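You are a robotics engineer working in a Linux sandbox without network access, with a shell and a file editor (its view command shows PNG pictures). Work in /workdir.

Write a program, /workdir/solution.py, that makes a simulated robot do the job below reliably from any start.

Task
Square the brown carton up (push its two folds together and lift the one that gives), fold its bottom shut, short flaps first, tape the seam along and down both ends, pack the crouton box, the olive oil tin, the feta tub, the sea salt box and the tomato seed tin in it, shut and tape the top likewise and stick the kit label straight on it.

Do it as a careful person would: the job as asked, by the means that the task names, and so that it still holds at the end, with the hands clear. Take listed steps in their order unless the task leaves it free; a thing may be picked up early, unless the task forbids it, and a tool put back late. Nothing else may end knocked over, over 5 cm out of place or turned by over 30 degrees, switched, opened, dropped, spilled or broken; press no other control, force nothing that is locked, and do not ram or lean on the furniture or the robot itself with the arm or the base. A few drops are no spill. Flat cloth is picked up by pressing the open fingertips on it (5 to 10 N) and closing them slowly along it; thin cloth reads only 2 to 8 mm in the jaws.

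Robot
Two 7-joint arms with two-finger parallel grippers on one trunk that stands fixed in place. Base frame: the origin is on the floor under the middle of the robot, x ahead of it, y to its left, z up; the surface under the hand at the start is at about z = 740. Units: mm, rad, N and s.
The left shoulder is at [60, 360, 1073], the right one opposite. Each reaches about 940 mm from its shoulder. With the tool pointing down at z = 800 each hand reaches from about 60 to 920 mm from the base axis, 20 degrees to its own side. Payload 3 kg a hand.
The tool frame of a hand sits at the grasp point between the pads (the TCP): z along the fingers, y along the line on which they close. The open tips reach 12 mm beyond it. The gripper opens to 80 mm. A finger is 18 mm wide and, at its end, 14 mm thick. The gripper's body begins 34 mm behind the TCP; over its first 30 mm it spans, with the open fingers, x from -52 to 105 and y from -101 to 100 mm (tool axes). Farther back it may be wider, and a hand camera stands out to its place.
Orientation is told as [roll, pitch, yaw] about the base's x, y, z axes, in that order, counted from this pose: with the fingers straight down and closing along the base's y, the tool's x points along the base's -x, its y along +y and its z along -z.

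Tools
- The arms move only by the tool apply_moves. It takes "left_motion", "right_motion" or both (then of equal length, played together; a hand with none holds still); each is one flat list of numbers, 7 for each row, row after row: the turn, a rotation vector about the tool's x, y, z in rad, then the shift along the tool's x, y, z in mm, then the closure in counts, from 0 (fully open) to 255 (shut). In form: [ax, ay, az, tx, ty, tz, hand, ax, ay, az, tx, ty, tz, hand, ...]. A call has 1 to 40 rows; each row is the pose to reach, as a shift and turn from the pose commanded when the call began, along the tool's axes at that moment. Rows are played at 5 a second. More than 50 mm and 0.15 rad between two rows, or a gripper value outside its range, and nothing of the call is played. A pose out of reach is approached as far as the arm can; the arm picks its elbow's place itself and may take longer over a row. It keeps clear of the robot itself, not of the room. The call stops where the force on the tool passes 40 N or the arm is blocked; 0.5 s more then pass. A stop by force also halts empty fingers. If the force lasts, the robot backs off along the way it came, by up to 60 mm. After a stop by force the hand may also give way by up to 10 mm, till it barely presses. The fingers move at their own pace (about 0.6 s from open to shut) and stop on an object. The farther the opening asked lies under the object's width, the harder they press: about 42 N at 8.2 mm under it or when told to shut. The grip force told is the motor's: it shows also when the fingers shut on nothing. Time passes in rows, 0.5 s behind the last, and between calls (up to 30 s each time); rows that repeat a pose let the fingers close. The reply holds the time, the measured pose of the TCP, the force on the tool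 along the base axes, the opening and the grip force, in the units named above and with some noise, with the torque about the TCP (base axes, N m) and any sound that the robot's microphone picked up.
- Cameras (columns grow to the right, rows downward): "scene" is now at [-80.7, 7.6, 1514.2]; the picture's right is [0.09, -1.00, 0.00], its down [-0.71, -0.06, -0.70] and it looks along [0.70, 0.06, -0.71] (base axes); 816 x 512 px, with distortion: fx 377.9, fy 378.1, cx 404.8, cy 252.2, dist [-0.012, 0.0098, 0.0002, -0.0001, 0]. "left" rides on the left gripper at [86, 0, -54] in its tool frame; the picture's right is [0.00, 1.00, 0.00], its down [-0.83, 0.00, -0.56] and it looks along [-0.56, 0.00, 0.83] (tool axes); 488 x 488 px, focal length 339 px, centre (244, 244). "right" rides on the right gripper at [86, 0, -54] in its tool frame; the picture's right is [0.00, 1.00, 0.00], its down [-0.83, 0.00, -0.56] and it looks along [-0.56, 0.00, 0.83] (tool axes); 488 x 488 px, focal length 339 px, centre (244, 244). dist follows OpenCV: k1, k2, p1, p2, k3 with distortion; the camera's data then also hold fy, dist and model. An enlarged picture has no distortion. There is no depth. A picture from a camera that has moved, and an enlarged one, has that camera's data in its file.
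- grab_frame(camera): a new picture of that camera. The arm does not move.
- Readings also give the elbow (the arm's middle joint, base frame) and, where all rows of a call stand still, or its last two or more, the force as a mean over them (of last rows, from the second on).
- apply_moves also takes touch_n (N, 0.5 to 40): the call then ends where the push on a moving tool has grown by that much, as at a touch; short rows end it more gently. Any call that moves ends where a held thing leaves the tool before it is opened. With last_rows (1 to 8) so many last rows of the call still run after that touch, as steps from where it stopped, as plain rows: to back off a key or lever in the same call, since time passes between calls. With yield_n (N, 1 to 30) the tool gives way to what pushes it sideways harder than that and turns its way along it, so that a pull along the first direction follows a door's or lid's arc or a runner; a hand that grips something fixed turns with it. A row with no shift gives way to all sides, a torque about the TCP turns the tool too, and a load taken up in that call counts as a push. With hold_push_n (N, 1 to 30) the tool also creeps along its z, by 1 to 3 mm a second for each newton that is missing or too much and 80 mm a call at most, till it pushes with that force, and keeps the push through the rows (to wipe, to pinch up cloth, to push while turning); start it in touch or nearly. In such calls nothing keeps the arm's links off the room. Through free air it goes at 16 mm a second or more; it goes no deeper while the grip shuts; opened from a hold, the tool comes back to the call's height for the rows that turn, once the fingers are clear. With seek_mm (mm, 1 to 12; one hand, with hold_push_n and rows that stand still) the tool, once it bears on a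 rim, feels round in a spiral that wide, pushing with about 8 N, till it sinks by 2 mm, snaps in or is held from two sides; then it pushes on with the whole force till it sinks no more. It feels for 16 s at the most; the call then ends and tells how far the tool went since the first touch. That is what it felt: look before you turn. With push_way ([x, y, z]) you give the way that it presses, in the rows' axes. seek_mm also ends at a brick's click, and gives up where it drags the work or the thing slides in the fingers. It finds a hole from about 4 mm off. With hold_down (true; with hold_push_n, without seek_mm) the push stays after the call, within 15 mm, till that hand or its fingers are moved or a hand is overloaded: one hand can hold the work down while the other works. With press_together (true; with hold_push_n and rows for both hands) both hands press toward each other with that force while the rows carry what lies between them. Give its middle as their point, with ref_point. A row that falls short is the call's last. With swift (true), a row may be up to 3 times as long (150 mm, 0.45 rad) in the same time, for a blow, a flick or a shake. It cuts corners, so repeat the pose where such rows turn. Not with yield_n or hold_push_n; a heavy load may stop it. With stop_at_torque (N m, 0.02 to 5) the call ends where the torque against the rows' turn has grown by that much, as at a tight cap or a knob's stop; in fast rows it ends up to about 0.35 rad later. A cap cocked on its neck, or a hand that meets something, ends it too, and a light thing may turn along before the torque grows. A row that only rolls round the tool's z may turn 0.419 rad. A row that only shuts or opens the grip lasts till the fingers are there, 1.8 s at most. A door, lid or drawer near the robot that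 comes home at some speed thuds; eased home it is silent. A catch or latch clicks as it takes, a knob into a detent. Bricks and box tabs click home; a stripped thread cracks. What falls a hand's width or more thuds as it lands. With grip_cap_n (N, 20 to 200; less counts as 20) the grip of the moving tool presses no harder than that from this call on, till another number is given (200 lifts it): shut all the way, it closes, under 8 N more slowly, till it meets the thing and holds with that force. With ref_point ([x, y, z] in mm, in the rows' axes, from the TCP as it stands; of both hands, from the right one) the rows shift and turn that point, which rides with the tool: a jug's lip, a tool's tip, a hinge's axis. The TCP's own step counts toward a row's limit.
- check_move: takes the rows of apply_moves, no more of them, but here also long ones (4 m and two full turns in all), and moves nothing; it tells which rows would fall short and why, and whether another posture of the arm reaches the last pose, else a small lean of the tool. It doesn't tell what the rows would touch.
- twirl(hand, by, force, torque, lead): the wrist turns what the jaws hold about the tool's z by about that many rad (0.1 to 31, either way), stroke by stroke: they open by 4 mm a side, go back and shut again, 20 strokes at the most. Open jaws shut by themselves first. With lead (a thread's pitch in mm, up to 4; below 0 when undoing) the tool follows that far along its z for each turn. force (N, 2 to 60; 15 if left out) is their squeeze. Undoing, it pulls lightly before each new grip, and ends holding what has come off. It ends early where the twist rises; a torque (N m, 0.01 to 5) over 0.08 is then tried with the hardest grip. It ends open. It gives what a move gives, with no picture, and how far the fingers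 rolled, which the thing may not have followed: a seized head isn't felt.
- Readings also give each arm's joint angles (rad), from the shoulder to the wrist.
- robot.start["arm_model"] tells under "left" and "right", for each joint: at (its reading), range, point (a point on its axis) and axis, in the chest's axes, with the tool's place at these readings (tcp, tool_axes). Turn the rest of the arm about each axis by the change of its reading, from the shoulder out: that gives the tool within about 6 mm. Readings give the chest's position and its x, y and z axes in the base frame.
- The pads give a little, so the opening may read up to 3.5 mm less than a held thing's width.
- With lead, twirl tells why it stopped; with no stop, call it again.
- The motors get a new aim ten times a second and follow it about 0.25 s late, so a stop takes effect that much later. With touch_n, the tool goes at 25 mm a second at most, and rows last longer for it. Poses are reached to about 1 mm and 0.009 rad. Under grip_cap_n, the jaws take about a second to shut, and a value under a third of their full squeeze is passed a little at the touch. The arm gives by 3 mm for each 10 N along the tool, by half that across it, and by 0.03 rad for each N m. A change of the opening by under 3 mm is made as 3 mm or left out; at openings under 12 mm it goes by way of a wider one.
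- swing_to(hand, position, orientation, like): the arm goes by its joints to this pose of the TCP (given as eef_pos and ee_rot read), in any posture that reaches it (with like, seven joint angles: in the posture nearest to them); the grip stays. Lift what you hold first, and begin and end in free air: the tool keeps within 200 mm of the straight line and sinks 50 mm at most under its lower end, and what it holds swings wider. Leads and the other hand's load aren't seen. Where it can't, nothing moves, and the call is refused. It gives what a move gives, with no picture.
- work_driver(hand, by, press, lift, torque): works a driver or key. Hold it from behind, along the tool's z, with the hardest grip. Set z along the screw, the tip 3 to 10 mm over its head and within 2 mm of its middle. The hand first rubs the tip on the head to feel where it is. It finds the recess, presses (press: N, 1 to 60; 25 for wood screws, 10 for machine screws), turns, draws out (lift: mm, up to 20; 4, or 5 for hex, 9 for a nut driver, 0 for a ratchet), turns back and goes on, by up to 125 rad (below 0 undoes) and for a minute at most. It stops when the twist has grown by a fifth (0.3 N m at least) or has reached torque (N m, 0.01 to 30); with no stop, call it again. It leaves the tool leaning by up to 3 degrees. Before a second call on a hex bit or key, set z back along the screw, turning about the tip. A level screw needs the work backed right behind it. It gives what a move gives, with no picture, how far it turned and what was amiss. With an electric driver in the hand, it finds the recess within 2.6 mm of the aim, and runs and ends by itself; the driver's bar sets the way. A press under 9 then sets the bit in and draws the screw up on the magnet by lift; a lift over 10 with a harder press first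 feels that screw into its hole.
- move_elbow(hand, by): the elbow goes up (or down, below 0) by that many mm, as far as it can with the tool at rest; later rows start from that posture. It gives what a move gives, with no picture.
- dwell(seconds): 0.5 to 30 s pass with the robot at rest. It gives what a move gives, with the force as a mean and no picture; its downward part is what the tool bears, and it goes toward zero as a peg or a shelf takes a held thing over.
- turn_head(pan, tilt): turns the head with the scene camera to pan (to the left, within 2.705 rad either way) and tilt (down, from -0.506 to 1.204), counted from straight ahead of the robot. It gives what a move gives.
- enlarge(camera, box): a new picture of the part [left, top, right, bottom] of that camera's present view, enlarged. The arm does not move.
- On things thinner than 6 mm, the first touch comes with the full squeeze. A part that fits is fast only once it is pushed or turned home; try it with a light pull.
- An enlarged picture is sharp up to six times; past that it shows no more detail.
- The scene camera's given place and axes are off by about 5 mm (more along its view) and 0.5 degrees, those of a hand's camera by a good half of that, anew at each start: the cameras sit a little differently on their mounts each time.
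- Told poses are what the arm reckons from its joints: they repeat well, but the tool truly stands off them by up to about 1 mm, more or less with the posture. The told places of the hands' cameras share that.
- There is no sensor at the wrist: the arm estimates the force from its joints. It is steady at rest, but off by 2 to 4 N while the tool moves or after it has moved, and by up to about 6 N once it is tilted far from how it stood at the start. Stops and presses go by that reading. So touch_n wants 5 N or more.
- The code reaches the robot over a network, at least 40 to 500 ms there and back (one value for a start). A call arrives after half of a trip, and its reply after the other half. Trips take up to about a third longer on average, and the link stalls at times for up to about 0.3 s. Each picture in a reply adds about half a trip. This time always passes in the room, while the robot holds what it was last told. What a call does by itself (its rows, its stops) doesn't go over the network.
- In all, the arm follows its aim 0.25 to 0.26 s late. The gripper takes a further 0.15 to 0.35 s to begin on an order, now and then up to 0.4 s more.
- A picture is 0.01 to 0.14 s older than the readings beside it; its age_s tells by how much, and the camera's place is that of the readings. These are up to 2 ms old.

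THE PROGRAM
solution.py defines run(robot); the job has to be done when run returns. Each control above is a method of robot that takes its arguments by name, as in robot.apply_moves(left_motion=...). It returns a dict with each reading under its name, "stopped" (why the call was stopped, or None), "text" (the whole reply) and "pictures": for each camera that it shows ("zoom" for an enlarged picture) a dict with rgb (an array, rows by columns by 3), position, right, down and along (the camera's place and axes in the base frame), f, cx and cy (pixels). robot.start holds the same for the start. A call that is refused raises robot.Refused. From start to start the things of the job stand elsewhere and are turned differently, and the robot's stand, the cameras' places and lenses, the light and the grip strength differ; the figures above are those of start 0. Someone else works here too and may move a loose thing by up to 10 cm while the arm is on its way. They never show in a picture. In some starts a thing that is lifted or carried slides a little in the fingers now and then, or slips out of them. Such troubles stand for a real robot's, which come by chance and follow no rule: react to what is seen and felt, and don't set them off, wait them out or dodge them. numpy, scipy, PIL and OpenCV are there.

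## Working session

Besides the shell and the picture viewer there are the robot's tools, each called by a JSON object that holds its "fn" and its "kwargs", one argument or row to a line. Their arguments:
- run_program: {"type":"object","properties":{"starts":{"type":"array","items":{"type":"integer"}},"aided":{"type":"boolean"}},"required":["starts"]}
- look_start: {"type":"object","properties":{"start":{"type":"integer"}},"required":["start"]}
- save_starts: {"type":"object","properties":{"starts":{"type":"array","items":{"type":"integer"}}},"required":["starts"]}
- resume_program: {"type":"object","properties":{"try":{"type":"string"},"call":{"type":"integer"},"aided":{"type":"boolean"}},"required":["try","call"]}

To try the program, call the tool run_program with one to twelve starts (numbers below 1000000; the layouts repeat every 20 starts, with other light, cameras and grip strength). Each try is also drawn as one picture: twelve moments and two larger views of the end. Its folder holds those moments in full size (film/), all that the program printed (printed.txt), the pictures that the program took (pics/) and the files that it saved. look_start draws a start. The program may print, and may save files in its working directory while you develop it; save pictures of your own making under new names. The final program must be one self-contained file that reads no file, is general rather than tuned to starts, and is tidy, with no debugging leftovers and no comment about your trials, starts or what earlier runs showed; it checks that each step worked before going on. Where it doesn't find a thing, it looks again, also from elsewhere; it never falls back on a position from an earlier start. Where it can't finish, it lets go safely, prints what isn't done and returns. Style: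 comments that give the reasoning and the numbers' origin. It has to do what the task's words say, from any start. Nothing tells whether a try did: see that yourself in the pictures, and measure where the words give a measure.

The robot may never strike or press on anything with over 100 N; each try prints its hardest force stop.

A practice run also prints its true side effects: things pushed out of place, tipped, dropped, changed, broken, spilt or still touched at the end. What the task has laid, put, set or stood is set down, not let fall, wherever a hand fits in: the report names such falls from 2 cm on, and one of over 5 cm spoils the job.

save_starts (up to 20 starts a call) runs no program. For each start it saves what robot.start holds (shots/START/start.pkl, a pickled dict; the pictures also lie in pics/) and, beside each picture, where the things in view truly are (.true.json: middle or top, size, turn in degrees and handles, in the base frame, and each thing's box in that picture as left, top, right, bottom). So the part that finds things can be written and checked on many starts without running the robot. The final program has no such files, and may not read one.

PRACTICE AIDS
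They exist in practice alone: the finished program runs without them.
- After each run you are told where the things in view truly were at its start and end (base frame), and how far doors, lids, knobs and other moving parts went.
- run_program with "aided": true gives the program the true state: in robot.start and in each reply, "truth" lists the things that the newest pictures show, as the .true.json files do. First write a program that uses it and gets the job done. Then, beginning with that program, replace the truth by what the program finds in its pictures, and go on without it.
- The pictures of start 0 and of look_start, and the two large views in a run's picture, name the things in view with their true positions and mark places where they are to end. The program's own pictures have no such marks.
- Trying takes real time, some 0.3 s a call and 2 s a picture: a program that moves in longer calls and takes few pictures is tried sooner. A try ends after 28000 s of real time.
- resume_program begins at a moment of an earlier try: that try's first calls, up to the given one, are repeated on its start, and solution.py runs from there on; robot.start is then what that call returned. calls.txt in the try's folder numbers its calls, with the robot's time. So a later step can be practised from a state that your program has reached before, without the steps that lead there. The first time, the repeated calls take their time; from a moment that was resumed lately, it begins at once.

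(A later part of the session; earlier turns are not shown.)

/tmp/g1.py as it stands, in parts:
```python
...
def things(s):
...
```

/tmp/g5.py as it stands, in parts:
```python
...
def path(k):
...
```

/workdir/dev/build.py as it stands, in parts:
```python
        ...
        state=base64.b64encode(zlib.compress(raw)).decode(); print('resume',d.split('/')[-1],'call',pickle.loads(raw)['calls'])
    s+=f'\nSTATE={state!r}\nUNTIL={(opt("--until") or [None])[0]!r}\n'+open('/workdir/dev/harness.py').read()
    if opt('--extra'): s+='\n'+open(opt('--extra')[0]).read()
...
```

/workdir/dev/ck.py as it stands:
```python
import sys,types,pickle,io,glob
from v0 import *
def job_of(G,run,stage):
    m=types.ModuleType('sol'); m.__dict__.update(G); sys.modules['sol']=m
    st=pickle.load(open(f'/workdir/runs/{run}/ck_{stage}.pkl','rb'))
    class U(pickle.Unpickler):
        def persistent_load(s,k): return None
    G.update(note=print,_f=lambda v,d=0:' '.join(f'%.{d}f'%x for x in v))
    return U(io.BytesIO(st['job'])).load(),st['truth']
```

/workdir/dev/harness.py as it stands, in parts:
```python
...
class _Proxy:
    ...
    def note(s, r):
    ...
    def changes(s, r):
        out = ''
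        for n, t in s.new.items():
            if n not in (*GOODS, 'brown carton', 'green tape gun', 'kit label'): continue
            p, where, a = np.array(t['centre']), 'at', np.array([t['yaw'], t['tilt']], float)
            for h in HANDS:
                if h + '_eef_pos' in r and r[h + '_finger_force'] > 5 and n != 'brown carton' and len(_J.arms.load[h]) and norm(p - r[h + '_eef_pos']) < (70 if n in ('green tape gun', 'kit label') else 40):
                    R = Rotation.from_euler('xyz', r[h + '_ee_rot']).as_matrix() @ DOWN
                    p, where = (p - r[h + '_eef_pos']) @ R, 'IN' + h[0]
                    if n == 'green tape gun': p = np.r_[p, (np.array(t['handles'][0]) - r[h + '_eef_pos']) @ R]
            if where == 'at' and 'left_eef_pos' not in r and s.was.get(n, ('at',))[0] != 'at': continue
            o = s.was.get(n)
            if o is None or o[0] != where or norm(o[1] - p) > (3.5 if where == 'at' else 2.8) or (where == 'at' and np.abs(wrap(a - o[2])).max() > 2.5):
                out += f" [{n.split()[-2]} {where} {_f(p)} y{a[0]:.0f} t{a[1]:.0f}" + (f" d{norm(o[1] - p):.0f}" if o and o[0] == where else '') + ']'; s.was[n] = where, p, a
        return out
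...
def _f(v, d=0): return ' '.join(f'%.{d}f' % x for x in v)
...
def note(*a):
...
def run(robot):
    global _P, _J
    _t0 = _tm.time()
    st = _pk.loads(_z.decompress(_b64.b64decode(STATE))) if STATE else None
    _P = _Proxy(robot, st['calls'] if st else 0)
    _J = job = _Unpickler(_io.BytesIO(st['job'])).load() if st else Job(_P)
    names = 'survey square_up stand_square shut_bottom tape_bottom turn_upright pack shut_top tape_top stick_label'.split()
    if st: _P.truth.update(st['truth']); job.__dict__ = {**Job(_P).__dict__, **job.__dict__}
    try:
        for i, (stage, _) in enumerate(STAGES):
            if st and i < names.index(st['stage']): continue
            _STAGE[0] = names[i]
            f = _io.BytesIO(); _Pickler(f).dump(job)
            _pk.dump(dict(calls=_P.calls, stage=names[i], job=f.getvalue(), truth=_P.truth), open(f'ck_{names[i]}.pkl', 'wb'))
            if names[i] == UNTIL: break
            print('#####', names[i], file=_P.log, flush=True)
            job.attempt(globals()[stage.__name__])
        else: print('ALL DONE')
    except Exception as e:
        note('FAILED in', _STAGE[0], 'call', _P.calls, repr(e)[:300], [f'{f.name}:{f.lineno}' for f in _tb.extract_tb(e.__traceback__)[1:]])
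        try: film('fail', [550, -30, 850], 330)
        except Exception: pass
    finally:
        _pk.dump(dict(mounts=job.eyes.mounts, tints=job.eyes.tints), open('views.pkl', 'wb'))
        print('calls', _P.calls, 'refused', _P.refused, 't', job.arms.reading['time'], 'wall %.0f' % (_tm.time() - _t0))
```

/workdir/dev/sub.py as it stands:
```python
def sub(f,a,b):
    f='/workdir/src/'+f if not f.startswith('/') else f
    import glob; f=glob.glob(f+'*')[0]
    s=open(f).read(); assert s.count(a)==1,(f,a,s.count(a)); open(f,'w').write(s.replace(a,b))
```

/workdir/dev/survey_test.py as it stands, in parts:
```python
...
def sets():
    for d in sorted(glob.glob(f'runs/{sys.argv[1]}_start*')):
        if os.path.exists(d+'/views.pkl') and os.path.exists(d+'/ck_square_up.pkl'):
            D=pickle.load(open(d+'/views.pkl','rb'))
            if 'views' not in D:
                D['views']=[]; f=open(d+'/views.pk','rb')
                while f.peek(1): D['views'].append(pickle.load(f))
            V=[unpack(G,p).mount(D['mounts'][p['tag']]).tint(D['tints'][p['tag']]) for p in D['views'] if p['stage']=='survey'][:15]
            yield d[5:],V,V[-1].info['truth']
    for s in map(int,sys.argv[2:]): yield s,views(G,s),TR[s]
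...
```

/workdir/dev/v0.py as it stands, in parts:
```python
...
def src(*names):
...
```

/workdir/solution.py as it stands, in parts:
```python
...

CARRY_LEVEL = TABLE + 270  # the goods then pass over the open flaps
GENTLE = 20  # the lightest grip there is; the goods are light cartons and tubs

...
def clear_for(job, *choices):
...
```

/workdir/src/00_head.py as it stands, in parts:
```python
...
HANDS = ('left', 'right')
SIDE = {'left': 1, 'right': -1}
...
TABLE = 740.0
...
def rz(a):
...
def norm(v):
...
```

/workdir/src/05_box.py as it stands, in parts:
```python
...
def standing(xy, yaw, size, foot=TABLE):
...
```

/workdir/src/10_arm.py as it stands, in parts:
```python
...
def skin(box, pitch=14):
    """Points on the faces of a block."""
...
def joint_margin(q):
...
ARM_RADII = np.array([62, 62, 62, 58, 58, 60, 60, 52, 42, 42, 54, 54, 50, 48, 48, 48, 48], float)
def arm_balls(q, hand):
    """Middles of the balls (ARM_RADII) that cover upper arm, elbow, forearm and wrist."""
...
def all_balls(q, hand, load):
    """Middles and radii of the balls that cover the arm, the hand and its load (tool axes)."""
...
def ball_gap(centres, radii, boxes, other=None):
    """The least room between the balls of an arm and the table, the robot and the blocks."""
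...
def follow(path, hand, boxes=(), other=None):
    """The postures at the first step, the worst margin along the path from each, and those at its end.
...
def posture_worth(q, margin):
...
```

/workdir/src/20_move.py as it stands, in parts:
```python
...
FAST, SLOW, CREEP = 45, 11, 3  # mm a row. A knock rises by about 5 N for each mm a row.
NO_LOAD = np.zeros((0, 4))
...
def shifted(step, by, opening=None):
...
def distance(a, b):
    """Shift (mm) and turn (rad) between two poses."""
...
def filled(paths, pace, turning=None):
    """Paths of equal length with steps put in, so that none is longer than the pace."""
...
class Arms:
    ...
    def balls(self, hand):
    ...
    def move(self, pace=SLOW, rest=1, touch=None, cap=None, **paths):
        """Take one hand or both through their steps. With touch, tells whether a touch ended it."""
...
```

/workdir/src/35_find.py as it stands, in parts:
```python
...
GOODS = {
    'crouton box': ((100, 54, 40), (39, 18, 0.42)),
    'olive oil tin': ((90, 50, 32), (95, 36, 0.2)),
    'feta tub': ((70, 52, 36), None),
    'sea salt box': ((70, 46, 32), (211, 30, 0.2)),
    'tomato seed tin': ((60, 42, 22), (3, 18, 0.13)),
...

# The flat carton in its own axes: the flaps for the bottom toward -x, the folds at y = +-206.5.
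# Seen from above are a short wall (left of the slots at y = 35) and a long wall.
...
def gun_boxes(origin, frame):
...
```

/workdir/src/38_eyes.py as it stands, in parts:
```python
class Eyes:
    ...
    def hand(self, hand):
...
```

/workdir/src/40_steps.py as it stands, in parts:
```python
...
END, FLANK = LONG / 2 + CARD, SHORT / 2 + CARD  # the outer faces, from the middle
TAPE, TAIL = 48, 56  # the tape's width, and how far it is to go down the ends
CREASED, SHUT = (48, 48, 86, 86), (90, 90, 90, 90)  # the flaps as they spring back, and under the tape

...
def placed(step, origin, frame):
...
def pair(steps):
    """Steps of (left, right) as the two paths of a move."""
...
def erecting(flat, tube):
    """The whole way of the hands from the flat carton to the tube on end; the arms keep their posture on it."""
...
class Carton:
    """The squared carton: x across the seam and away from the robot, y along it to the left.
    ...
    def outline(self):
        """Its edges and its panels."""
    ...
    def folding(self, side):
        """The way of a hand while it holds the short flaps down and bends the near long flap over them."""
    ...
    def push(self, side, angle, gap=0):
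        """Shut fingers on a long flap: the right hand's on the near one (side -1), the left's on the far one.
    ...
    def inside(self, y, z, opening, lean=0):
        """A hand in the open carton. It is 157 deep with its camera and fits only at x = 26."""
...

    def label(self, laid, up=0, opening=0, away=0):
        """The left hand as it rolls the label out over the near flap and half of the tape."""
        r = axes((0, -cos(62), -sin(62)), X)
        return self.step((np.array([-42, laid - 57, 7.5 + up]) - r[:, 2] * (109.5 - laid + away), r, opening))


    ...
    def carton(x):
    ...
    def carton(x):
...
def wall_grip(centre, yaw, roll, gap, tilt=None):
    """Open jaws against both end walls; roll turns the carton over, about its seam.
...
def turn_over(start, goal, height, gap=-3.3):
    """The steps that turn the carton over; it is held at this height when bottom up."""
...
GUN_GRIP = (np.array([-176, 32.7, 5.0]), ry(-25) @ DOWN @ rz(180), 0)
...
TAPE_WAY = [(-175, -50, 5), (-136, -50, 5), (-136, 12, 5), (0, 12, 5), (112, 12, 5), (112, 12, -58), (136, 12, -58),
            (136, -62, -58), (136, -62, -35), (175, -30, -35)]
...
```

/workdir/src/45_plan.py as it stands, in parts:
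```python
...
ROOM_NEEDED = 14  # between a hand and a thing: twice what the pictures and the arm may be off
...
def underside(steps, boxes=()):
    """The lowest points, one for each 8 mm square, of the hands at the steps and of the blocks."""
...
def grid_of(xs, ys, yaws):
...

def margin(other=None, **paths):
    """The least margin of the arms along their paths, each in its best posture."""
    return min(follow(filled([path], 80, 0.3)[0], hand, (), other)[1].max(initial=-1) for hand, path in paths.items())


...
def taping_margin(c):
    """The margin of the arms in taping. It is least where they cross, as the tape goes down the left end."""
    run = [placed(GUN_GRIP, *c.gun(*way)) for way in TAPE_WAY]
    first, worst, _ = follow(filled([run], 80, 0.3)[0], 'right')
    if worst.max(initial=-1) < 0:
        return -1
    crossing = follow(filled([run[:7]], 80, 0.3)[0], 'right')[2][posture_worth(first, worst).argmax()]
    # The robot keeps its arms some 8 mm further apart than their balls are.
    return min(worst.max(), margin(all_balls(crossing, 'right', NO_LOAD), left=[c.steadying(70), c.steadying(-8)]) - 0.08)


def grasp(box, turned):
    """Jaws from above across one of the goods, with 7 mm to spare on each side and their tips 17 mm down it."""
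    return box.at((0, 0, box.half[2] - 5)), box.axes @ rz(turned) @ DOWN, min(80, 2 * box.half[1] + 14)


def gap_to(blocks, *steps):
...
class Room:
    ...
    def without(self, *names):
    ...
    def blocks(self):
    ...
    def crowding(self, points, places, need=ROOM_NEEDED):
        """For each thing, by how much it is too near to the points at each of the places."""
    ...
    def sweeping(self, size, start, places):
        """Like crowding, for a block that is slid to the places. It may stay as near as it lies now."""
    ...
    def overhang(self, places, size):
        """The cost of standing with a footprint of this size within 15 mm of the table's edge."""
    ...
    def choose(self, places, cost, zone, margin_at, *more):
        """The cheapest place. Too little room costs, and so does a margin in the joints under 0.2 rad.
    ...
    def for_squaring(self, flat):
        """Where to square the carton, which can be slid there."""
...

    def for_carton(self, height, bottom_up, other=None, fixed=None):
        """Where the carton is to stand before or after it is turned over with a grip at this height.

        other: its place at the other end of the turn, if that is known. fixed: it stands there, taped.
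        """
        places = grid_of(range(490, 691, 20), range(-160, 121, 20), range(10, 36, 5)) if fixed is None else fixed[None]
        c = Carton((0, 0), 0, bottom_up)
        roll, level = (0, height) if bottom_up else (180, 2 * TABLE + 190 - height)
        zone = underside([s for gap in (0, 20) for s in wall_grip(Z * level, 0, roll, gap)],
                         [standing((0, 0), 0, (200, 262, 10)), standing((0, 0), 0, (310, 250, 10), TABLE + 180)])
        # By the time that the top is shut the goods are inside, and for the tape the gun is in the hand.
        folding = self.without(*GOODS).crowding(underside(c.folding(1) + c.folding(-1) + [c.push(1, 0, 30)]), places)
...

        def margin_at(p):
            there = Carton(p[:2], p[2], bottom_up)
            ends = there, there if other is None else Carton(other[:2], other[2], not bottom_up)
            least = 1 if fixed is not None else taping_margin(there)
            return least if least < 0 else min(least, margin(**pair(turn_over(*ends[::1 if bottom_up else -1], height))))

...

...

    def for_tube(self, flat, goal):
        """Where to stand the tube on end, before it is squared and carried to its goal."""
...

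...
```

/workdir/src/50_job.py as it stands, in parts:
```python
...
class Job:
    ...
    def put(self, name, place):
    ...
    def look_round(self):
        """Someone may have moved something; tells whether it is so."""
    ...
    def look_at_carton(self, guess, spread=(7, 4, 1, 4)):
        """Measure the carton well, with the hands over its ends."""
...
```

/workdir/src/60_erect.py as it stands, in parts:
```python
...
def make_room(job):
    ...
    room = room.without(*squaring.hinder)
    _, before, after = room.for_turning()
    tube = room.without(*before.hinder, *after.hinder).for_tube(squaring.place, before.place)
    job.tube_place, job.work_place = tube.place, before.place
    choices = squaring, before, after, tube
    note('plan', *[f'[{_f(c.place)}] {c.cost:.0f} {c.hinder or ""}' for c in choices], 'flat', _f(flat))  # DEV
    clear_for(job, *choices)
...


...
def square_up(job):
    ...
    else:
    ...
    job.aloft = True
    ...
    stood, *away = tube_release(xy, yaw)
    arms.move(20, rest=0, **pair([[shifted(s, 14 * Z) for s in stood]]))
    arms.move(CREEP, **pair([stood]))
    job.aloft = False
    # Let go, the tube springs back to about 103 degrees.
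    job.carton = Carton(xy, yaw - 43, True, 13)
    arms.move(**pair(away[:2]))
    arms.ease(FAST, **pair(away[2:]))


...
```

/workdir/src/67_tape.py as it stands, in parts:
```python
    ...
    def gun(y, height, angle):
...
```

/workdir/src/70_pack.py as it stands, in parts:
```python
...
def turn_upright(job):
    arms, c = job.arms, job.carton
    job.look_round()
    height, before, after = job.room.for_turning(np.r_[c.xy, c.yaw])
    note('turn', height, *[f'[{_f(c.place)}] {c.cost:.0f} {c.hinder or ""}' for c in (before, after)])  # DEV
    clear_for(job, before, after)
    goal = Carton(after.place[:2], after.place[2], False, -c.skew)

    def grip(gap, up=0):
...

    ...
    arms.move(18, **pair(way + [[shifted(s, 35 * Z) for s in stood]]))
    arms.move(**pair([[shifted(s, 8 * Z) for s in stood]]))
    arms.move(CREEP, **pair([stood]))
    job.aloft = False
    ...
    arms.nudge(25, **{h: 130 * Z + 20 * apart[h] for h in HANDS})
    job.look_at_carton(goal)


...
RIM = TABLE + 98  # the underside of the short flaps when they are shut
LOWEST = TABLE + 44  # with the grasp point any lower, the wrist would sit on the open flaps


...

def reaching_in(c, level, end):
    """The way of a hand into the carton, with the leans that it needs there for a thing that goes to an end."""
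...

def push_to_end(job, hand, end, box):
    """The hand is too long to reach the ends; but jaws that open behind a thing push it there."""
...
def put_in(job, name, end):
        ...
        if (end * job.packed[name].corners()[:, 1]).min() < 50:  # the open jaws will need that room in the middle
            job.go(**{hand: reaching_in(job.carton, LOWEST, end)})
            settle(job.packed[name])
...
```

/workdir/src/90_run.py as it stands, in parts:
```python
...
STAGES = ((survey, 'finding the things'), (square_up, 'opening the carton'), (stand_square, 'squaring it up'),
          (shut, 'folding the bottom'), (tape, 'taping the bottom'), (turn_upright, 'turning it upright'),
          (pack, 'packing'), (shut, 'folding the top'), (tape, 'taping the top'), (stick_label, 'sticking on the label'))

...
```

```bash
cd /workdir && cat > /tmp/p.py <<'EOF'
import re
from sub import sub
s=open('src/45_plan.py').read()
a=s.index('    def for_carton(self'); b=s.index('    def for_tube(self')
s=s[:a]+'''    def hemming(self, places):
        """Like crowding, for the goods that could not be grasped beside the upright carton."""
        def gap(points):
            return block.distance((points - places[:, None] * (1, 1, 0)) @ rz(places[:, 2])).min(1)

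        block, fixed, short = Carton((0, 0), 0, False).block(), self.without(*GOODS).blocks(), {}
        for name in GOODS.keys() & self.things.keys():
            box = self.things[name][0]
            free = [gap(underside([step])) > ROOM_NEEDED for step in (grasp(box, 0), grasp(box, 180)) if gap_to(fixed, step) > 7]
            short[name] = 10.0 * ~np.any(free + [gap(box.centre) > 190], 0)  # further off, it can be drawn out
        return short

    def for_work(self, bottom_up, height=None, landing=None):
        """Where the carton is to be folded and taped. Bottom up, it is also taken from there to its landing."""
        places, c = grid_of(range(490, 691, 20), range(-160, 121, 20), range(10, 36, 5)), Carton((0, 0), 0, bottom_up)
        # By the time that the top is shut the goods are inside, and for the tape the gun is in the hand.
        guns = [c.gun(*way) for way in TAPE_WAY]
        more = [self.without(*GOODS).crowding(underside(c.folding(1) + c.folding(-1) + [c.push(1, 0, 30)]), places),
                self.without('tape gun', *GOODS).crowding(
                    underside([placed(GUN_GRIP, *g) for g in guns], [b for g in guns for b in gun_boxes(*g)]), places),
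                {} if bottom_up else self.hemming(places)]

        def margin_at(p):
            least = taping_margin(Carton(p[:2], p[2], bottom_up))
            return min(least, turning_margin(p, landing, height)) if bottom_up and least > 0 else least

        # The arms have most freedom with the carton about here.
        cost = norm((places - (595, -10, 22)) * (0.25, 0.2, 1.5)) + self.overhang(places, (2 * FLANK, 2 * END))
        choice = self.choose(places, cost, carton_zone(bottom_up, height), margin_at, *more)
        if not bottom_up:  # what is set aside must leave room for the hand beside the carton
            choice.zone = skin(standing(choice.place, choice.place[2], (2 * FLANK + 140, 2 * END + 140, 1)))
        return choice

    def for_turning(self, start=None):
        """The height of the grip; the places from and to which the carton is turned over, and where it is then packed."""
        packing, options = self.for_work(False), []
        room = self.without(*packing.hinder)
        places = np.r_[[packing.place], grid_of(range(410, 691, 20), range(-160, 161, 20), range(-10, 36, 5))]
        way = norm((places - packing.place) * (1, 1, 2))
        cost = 0.2 * way + 40 * (way > 0) + self.overhang(places, (2 * FLANK, 2 * END))
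        carrying = room.sweeping((2 * FLANK, 2 * END, 100), packing.place, places)
        for height in (850, 865, 880):
            landing = room.choose(places, cost, carton_zone(False, height),
                                  lambda p: turning_margin(p if start is None else start, p, height), carrying)
            left = room.without(*landing.hinder)
            before = (left.for_work(True, height, landing.place) if start is None
                      else left.choose(start[None], np.zeros(1), carton_zone(True, height), lambda p: 1))
            options.append((height, before, landing, packing))
        return min(options, key=lambda o: o[1].cost + o[2].cost)

'''+s[b:]
s=s.replace('''def grasp(box, turned):''','''def turning_margin(start, goal, height):
    return margin(**pair(turn_over(Carton(start[:2], start[2], True), Carton(goal[:2], goal[2], False), height)))


def carton_zone(bottom_up, height):
    """The room for the carton and its flaps and, given their height, for the hands that turn it over."""
    hands = [] if height is None else [s for gap in (0, 20) for s in (
        wall_grip(Z * height, 0, 0, gap) if bottom_up else wall_grip(Z * (2 * TABLE + 190 - height), 0, 180, gap))]
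    return underside(hands, [standing((0, 0), 0, (200, 262, 10)), standing((0, 0), 0, (310, 250, 10), TABLE + 180)])


def grasp(box, turned):''')
open('src/45_plan.py','w').write(s)
sub('60_','''    _, before, after = room.for_turning()
    tube = room.without(*before.hinder, *after.hinder).for_tube(squaring.place, before.place)
    job.tube_place, job.work_place = tube.place, before.place
    choices = squaring, before, after, tube
''','''    _, before, landing, packing = room.for_turning()
    tube = room.without(*before.hinder, *landing.hinder, *packing.hinder).for_tube(squaring.place, before.place)
    job.tube_place, job.work_place = tube.place, before.place
    choices = squaring, tube, before, landing, packing
''')
sub('60_','''    arms.move(20, rest=0, **pair([[shifted(s, 14 * Z) for s in stood]]))
    arms.move(CREEP, **pair([stood]))
    job.aloft = False
    # Let go, the tube springs back to about 103 degrees.
    job.carton = Carton(xy, yaw - 43, True, 13)
''','''    job.carton = Carton(xy, yaw - 43, True, 13)  # let go, the tube springs back to about 103 degrees
    arms.move(20, rest=0, **pair([[shifted(s, 14 * Z) for s in stood]]))
    arms.move(CREEP, **pair([stood]))
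    job.aloft = False
''')
sub('70_','''    job.look_round()
    height, before, after = job.room.for_turning(np.r_[c.xy, c.yaw])
    note('turn', height, *[f'[{_f(c.place)}] {c.cost:.0f} {c.hinder or ""}' for c in (before, after)])  # DEV
    clear_for(job, before, after)
    goal = Carton(after.place[:2], after.place[2], False, -c.skew)
''','''    if not c.bottom_up:
        return
    job.look_round()
    height, before, landing, packing = job.room.for_turning(np.r_[c.xy, c.yaw])
    note('turn', height, *[f'[{_f(c.place)}] {c.cost:.0f} {c.hinder or ""}' for c in (before, landing, packing)])  # DEV
    clear_for(job, before, landing, packing)
    goal = Carton(landing.place[:2], landing.place[2], False, -c.skew)
''')
sub('70_','''    arms.move(**pair([[shifted(s, 8 * Z) for s in stood]]))
''','''    job.carton, job.work_place = goal, packing.place
    arms.move(**pair([[shifted(s, 8 * Z) for s in stood]]))
''')
sub('70_','''    job.look_at_carton(goal)
''','')
sub('90_',"(turn_upright, 'turning it upright'),\n          (pack,","(turn_upright, 'turning it upright'),\n          (stand_square, 'standing it where it is packed'), (pack,")
h=open('dev/harness.py').read().replace('turn_upright pack shut_top','turn_upright stand_again pack shut_top'); open('dev/harness.py','w').write(h)
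EOF
./py /tmp/p.py; cat > dev/plan_all.py <<'EOF'
from ck import *
import time,os
G=src(); globals().update(G); f=lambda v:' '.join('%.0f'%x for x in v)
for s in map(int,sys.argv[1:]):
    run=[r for r in sorted(glob.glob('/workdir/runs/0[789]*_start*')+glob.glob('/workdir/runs/1*_start*')) if int(r.split('start')[-1])%20==s and os.path.exists(r+'/ck_square_up.pkl')][-1].split('/')[-1]
    job,T=job_of(G,run,'square_up'); t=time.time(); job.put('kit label',job.seen['kit label'])
    flat, room = job.seen['flat carton'], job.room.without('flat carton')
    sq = room.for_squaring(flat); room = room.without(*sq.hinder)
    h, before, landing, packing = room.for_turning()
    tube = room.without(*before.hinder, *landing.hinder, *packing.hinder).for_tube(sq.place, before.place)
    print(s,h,*[f'[{f(c.place)}] {c.cost:.0f} {"+".join(n.split()[-2][:4] for n in c.hinder)}' for c in (sq,tube,before,landing,packing)],'em %.2f'%margin(**pair(erecting(sq.place,tube.place))),'slide %.0f'%norm((sq.place-flat)*(1,1,2)),'%.0fs'%(time.time()-t),flush=True)
EOF
(./py dev/plan_all.py 0 1 2 3 4 5 6 7 8 9 & ./py dev/plan_all.py 10 11 12 13 14 15 16 17 18 19; wait) 2>&1 | sort -n
```

```text
0 850 [640 30 8] 49  [550 0 40] 9  [590 0 25] 5  [590 0 25] 44  [590 -20 20] 4  em 0.28 slide 63 12s
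1 850 [528 31 0] 39  [530 0 40] 10  [570 -20 20] 7  [570 -40 20] 2  [570 -40 20] 9  em 0.23 slide 30 11s
2 850 [489 -50 8] 75  [570 -40 30] 16  [590 -20 20] 4  [570 -60 20] 49  [590 -20 20] 4  em 0.11 slide 32 10s
3 850 [502 -17 18] 15  [530 -60 40] 15  [570 0 20] 7  [550 -60 30] 54  [510 -100 35] 34  em 0.14 slide 0 11s
4 850 [419 -79 8] 43  [510 -80 30] 16  [530 -80 25] 22  [510 -100 25] 44  [530 -100 25] 25  em 0.16 slide 16 11s
5 850 [451 73 7] 15  [550 40 40] 6  [550 60 15] 21  [510 -20 15] 46  [530 -20 25] 17  em 0.16 slide 0 11s
6 850 [460 9 8] 137 crou [510 -60 40] 15  [570 -20 25] 8  [550 -40 30] 42  [550 -40 25] 14  em 0.21 slide 23 11s
7 850 [496 81 8] 146 crou [590 20 30] 15  [590 20 25] 8  [590 60 20] 52  [590 0 20] 4  em 0.28 slide 53 19s
8 850 [533 -81 -8] 38  [550 -60 40] 5  [550 -60 30] 19  [570 -100 30] 42  [570 -100 25] 20  em 0.31 slide 27 19s
9 850 [435 71 0] 83  [530 60 30] 17  [570 60 25] 16  [530 100 30] 58  [570 20 25] 10  em 0.21 slide 125 12s
10 850 [602 -200 0] 274 seed+feta [550 -20 40] 215  [590 -20 20] 104 oil [590 -100 30] 0  [590 -100 30] 27  em 0.31 slide 146 25s
11 850 [378 0 -8] 70  [470 -40 30] 30  [530 -20 25] 17  [530 -40 20] 44  [530 -40 25] 18  em 0.16 slide 47 17s
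12 850 [619 -30 0] 8  [590 -20 30] 15  [590 -20 30] 12  [610 -80 35] 47  [590 -100 30] 27  em 0.38 slide 0 14s
13 850 [469 -79 0] 100 crou [510 -80 40] 12  [550 -40 25] 14  [530 -120 25] 48  [530 -160 30] 36  em 0.16 slide 0 14s
14 850 [397 -24 2] 42  [490 -60 30] 23  [570 -20 25] 8  [550 -60 30] 48  [530 -80 25] 22  em 0.18 slide 40 13s
15 850 [506 -86 8] 53  [550 -20 40] 5  [550 -20 25] 12  [590 -20 30] 44  [590 -20 20] 4  em 0.14 slide 78 10s
16 850 [590 -47 -8] 41  [590 -20 30] 15  [590 -20 20] 4  [610 0 20] 23  [610 0 20] 5  em 0.38 slide 37 11s
17 850 [422 -54 1] 55  [530 -40 40] 15  [590 0 25] 5  [610 -40 25] 42  [610 -40 20] 8  em 0.22 slide 82 11s
18 850 [590 39 8] 149 crou [590 0 30] 16  [610 0 25] 6  [570 0 30] 47  [590 -20 20] 4  em 0.36 slide 57 12s
19 850 [519 120 -0] 0  [550 60 40] 10  [590 40 25] 11  [570 60 30] 51  [570 20 25] 10  em 0.16 slide 0 11s
```

```bash
cd /workdir && cat > /tmp/p.py <<'EOF'
from sub import sub
s=open('src/70_pack.py').read()
a=s.index('def reaching_in('); b=s.index('def push_to_end(')
s=s[:a]+s[b:]
s=s.replace("reaching_in(c, level, end)","c.reaching_in(level, end)").replace("reaching_in(job.carton, LOWEST, end)","job.carton.reaching_in(LOWEST, end)")
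s=s.replace("LOWEST = TABLE + 44  # with the grasp point any lower, the wrist would sit on the open flaps\n","")
open('src/70_pack.py','w').write(s)
sub('55_',"CARRY_LEVEL = TABLE + 270  # the goods then pass over the open flaps\n","")
sub('40_',"CREASED, SHUT =","CARRY_LEVEL = TABLE + 270  # with the grasp point here, the goods pass over the open flaps\nLOWEST = TABLE + 44  # with it any lower in the carton, the wrist would sit on them\nCREASED, SHUT =")
sub('40_','''    def label(self, laid''','''    def reaching_in(self, level, end):
        """The way of a hand into the carton, with the leans that it needs there for a thing that goes to an end."""
        return ([self.inside(0, CARRY_LEVEL, 0), self.inside(0, level, 0)]
                + [self.inside(end * 20, level, 0, end * 9), self.inside(-end * 26, LOWEST, 0, -end * 10)] * abs(end))

    def label(self, laid''')
sub('45_','''def margin(other=None, **paths):''','''def margin(boxes=(), other=None, **paths):''')
sub('45_',"hand, (), other)[1]","hand, boxes, other)[1]")
sub('45_',"margin(all_balls(crossing, 'right', NO_LOAD), left=","margin((), all_balls(crossing, 'right', NO_LOAD), left=")
sub('45_','''def turning_margin(''','''def packing_margin(c):
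    return min(margin(c.outline()[1], left=c.reaching_in(LOWEST, 1) + c.reaching_in(LOWEST, -1)[2:], right=c.reaching_in(LOWEST, 0)),
               margin(left=[c.label(0), c.label(85.5, away=40)]))


def turning_margin(''')
sub('45_','''            least = taping_margin(Carton(p[:2], p[2], bottom_up))
            return min(least, turning_margin(p, landing, height)) if bottom_up and least > 0 else least
''','''            there = Carton(p[:2], p[2], bottom_up)
            return min(taping_margin(there), margin(**{h: there.folding(SIDE[h]) for h in HANDS}),
                       turning_margin(p, landing, height) if bottom_up else packing_margin(there))
''')
EOF
./py /tmp/p.py; ./py - <<'EOF'
from ck import *
G=src(); globals().update(G)
for yaw in (20,30):
  for x in (510,550,590,630):
    out=[]
    for y in (-140,-100,-60,-20,20,60):
        c=Carton((x,y),yaw,False)
        out.append('%2.0f/%2.0f/%2.0f'%(100*taping_margin(c),100*margin(**{h: c.folding(SIDE[h]) for h in HANDS}),100*packing_margin(c)))
    print(yaw,x,'  '.join(out))
EOF
```

```text
20 510 19/21/ 4  22/28/ 5  18/31/ 5  16/26/ 5  14/20/ 5  10/ 9/ 5
20 550 11/31/ 4  17/37/ 4  20/37/ 5  18/34/ 5  17/30/ 5  17/20/ 4
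20 590 -6/39/ 4   8/39/ 4  21/38/ 5  21/36/ 4  19/28/ 4  19/24/ 5
20 630 -108/39/ 4  -10/37/ 4  11/39/ 4  24/39/ 4  22/38/ 4  22/36/ 4
30 510 30/-100/ 3  32/-13/ 4  28/ 2/ 5  25/11/ 5  22/ 8/ 5  13/10/ 5
30 550 23/ 0/ 3  32/ 5/ 4  31/12/ 4  28/20/ 5  25/23/ 5  24/21/ 5
30 590  0/ 8/ 3  19/13/ 4  32/20/ 4  32/29/ 5  30/34/ 5  27/31/ 5
30 630 -108/16/ 3  -8/22/ 3  17/29/ 4  31/37/ 4  32/37/ 4  32/36/ 5
```

```bash
cd /workdir && cat > /tmp/p.py <<'EOF'
from sub import sub
sub('10_','''        worst = np.minimum.reduce([worst, joint_margin(q), 0.4 - 20 * norm(miss),
                                   ball_gap(arm_balls(q, hand), ARM_RADII, boxes, other) / 100])''','''        balls = arm_balls(q, hand)  # the last four lie on the tool's axis, in whichever posture
        worst = np.minimum.reduce([worst, joint_margin(q), 0.4 - 20 * norm(miss), ball_gap(balls, ARM_RADII, (), other) / 100,
                                   ball_gap(balls[:, :-4], ARM_RADII[:-4], boxes) / 100])''')
EOF
./py /tmp/p.py; (./py dev/plan_all.py 0 1 2 3 4 5 6 7 8 9 & ./py dev/plan_all.py 10 11 12 13 14 15 16 17 18 19; wait) 2>&1 | sort -n | cut -d' ' -f1,2,13-
```

```text
0 850 [590 0 25] 5  [570 40 25] 0  [570 40 25] 240  em 0.28 slide 63 32s
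1 850 [570 -20 20] 7  [510 60 20] 17  [510 60 20] 240  em 0.23 slide 30 30s
2 850 [590 -20 20] 4  [550 -40 20] 46  [570 -20 20] 244  em 0.11 slide 32 32s
3 850 [590 0 20] 4  [570 20 30] 44  [570 40 25] 440 feta em 0.12 slide 0 31s
4 850 [530 -80 25] 22  [510 -100 20] 29  [510 -100 20] 267  em 0.16 slide 16 31s
5 850 [550 40 10] 23  [510 -20 15] 42  [510 -20 20] 246  em 0.16 slide 0 34s
6 850 [570 -20 25] 8  [510 20 30] 0  [510 20 30] 245  em 0.21 slide 23 31s
7 850 [590 20 25] 8  [530 80 30] 47  [510 60 20] 240  em 0.28 slide 53 45s
8 850 [550 -60 30] 19  [570 -100 30] 44  [570 -100 20] 267  em 0.31 slide 27 46s
9 850 [570 60 25] 16  [530 60 -10] 58  [570 20 20] 242  em 0.21 slide 125 32s
10 850 [590 -20 20] 104 oil [570 -120 15] 44  [570 -100 15] 271  em 0.31 slide 146 61s
11 850 [530 -20 25] 17  [510 0 25] 44  [510 20 30] 245  em 0.16 slide 47 40s
12 850 [590 -20 30] 12  [610 -80 35] 47  [590 -100 30] 289  em 0.38 slide 0 37s
13 850 [550 -40 25] 14  [530 -120 25] 44  [530 -140 20] 284  em 0.16 slide 0 30s
14 850 [570 -20 25] 8  [490 0 30] 15  [490 0 30] 248  em 0.18 slide 40 34s
15 850 [550 -20 25] 12  [570 20 35] 46  [570 40 25] 240  em 0.14 slide 78 32s
16 850 [590 -20 20] 4  [610 0 20] 23  [610 0 20] 246  em 0.38 slide 37 34s
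17 865 [590 0 25] 5  [490 0 30] 4  [490 0 30] 248  em 0.22 slide 82 33s
18 850 [610 0 25] 6  [570 40 25] 0  [570 40 25] 240  em 0.36 slide 57 33s
19 850 [590 40 25] 11  [530 80 30] 47  [510 60 20] 240  em 0.16 slide 0 30s
```

```bash
cd /workdir && ./py - <<'EOF'
from ck import *
G=src(); globals().update(G)
for p in ((590,-20,20),(532,61,30),(590,-100,30)):
    c=Carton(p[:2],p[2],False); B=c.outline()[1]
    print(p,'%.2f '*5%(margin(B,left=c.reaching_in(LOWEST,1)),margin(B,left=c.reaching_in(LOWEST,-1)),margin(B,left=c.reaching_in(LOWEST,0)),margin(B,right=c.reaching_in(LOWEST,0)),margin(left=[c.label(0), c.label(85.5, away=40)])))
    for e in (1,-1):
        P=filled([c.reaching_in(LOWEST,e)],60,.25)[0]; f,w,l=follow(P,'left',B); i=posture_worth(f,w).argmax()
        g=np.array([np.min([b.distance(arm_balls(follow(P[:k],'left',B)[2][i],'left')) for b in B],0)-ARM_RADII for k in range(4,len(P)+1)]).min(0)
        print('  ',e,l[i].round(1),g[7:].round())
EOF
```

```text
(590, -20, 20) 0.05 0.05 0.17 0.16 0.39 
   1 [ 0.9  0.8 -0.4  1.7  0.7  0.6  0.5] [146. 120.  75.   5.   5.  11.  58.  33.  16.  11.]
   -1 [ 1.   0.8 -0.5  1.7  0.3  0.9  0.8] [146. 120.  76.   5.   5.  13.  58.  33.  16.  11.]
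(532, 61, 30) 0.05 0.06 0.18 0.16 0.39 
   1 [ 0.9  0.6 -0.3  2.1  0.8  0.4  0.5] [157. 128.  81.   5.   6.  11.  58.  33.  16.  11.]
   -1 [ 1.1  0.7 -0.6  2.1  0.4  0.7  0.8] [158. 127.  81.   6.   6.  12.  58.  33.  16.  11.]
(590, -100, 30) 0.04 0.05 0.18 0.16 0.40 
   1 [ 1.4  1.3 -1.1  1.4  1.4  1.   0.6] [106.  94.  58.   4.   5.  13.  58.  33.  16.  11.]
   -1 [ 1.4  1.3 -1.1  1.4  1.1  1.3  0.7] [107.  94.  58.   5.   5.  14.  58.  33.  16.  11.]
```

```bash
cd /workdir && cat > /tmp/p.py <<'EOF'
from sub import sub
sub('45_','''    return min(margin(c.outline()[1], left=c.reaching_in(LOWEST, 1) + c.reaching_in(LOWEST, -1)[2:], right=c.reaching_in(LOWEST, 0)),
               margin(left=[c.label(0), c.label(85.5, away=40)]))
''','''    """The margin of the arms in the open carton. At best the wrist clears its flaps by 5 mm."""
    paths = {'left': c.reaching_in(LOWEST, 1) + c.reaching_in(LOWEST, -1)[2:], 'right': c.reaching_in(LOWEST, 0)}
    return min(margin(**paths), 4 * margin(c.outline()[1], **paths))
''')
EOF
./py /tmp/p.py; (./py dev/plan_all.py 0 1 2 3 4 5 6 7 8 9 & ./py dev/plan_all.py 10 11 12 13 14 15 16 17 18 19; wait) 2>&1 | sort -n | cut -d' ' -f1,2,13-; ./py dev/build.py
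```

```text
0 850 [590 0 25] 5  [590 0 25] 0  [590 0 25] 10  em 0.28 slide 63 15s
1 850 [570 -20 20] 7  [570 -20 20] 0  [570 -20 20] 12  em 0.23 slide 30 11s
2 850 [590 -20 20] 4  [550 -40 20] 46  [570 -20 20] 12  em 0.11 slide 32 12s
3 850 [590 0 20] 4  [570 0 30] 44  [590 0 25] 210 feta em 0.12 slide 0 14s
4 850 [530 -80 25] 22  [510 -100 20] 29  [510 -100 20] 34  em 0.16 slide 16 17s
5 850 [550 40 10] 23  [510 -20 15] 47  [530 -40 25] 20  em 0.16 slide 0 17s
6 850 [570 -20 25] 8  [550 -40 30] 44  [530 -40 25] 20  em 0.21 slide 23 14s
7 850 [590 20 25] 8  [570 60 25] 48  [570 20 25] 12  em 0.28 slide 53 24s
8 850 [550 -60 30] 19  [550 -80 30] 44  [550 -100 25] 34  em 0.31 slide 27 42s
9 850 [570 60 25] 16  [530 100 30] 58  [570 20 25] 12  em 0.21 slide 125 12s
10 880 [590 0 20] 4  [610 -80 30] 100 oil [610 -80 30] 39  em 0.27 slide 146 52s
11 850 [530 -20 25] 17  [530 -40 20] 44  [530 -40 25] 20  em 0.16 slide 47 19s
12 850 [590 -20 30] 12  [610 -80 35] 47  [590 -100 30] 61  em 0.38 slide 0 18s
13 850 [550 -40 25] 14  [550 -140 25] 2  [550 -140 25] 62  em 0.16 slide 0 20s
14 850 [570 -20 25] 8  [510 -60 25] 21  [510 -60 25] 29  em 0.18 slide 40 15s
15 850 [550 -20 25] 12  [590 0 35] 44  [590 0 25] 10  em 0.14 slide 78 13s
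16 850 [590 -20 20] 4  [610 0 20] 23  [610 0 20] 13  em 0.38 slide 37 13s
17 850 [590 0 25] 5  [610 -40 25] 42  [610 -40 20] 19  em 0.22 slide 82 17s
18 850 [610 0 25] 6  [590 20 25] 44  [590 0 25] 10  em 0.36 slide 57 15s
19 850 [590 40 25] 11  [570 60 30] 51  [570 20 25] 12  em 0.16 slide 0 12s
```

```bash
cd /workdir && ./py dev/build.py
```

```text
(no output)
```

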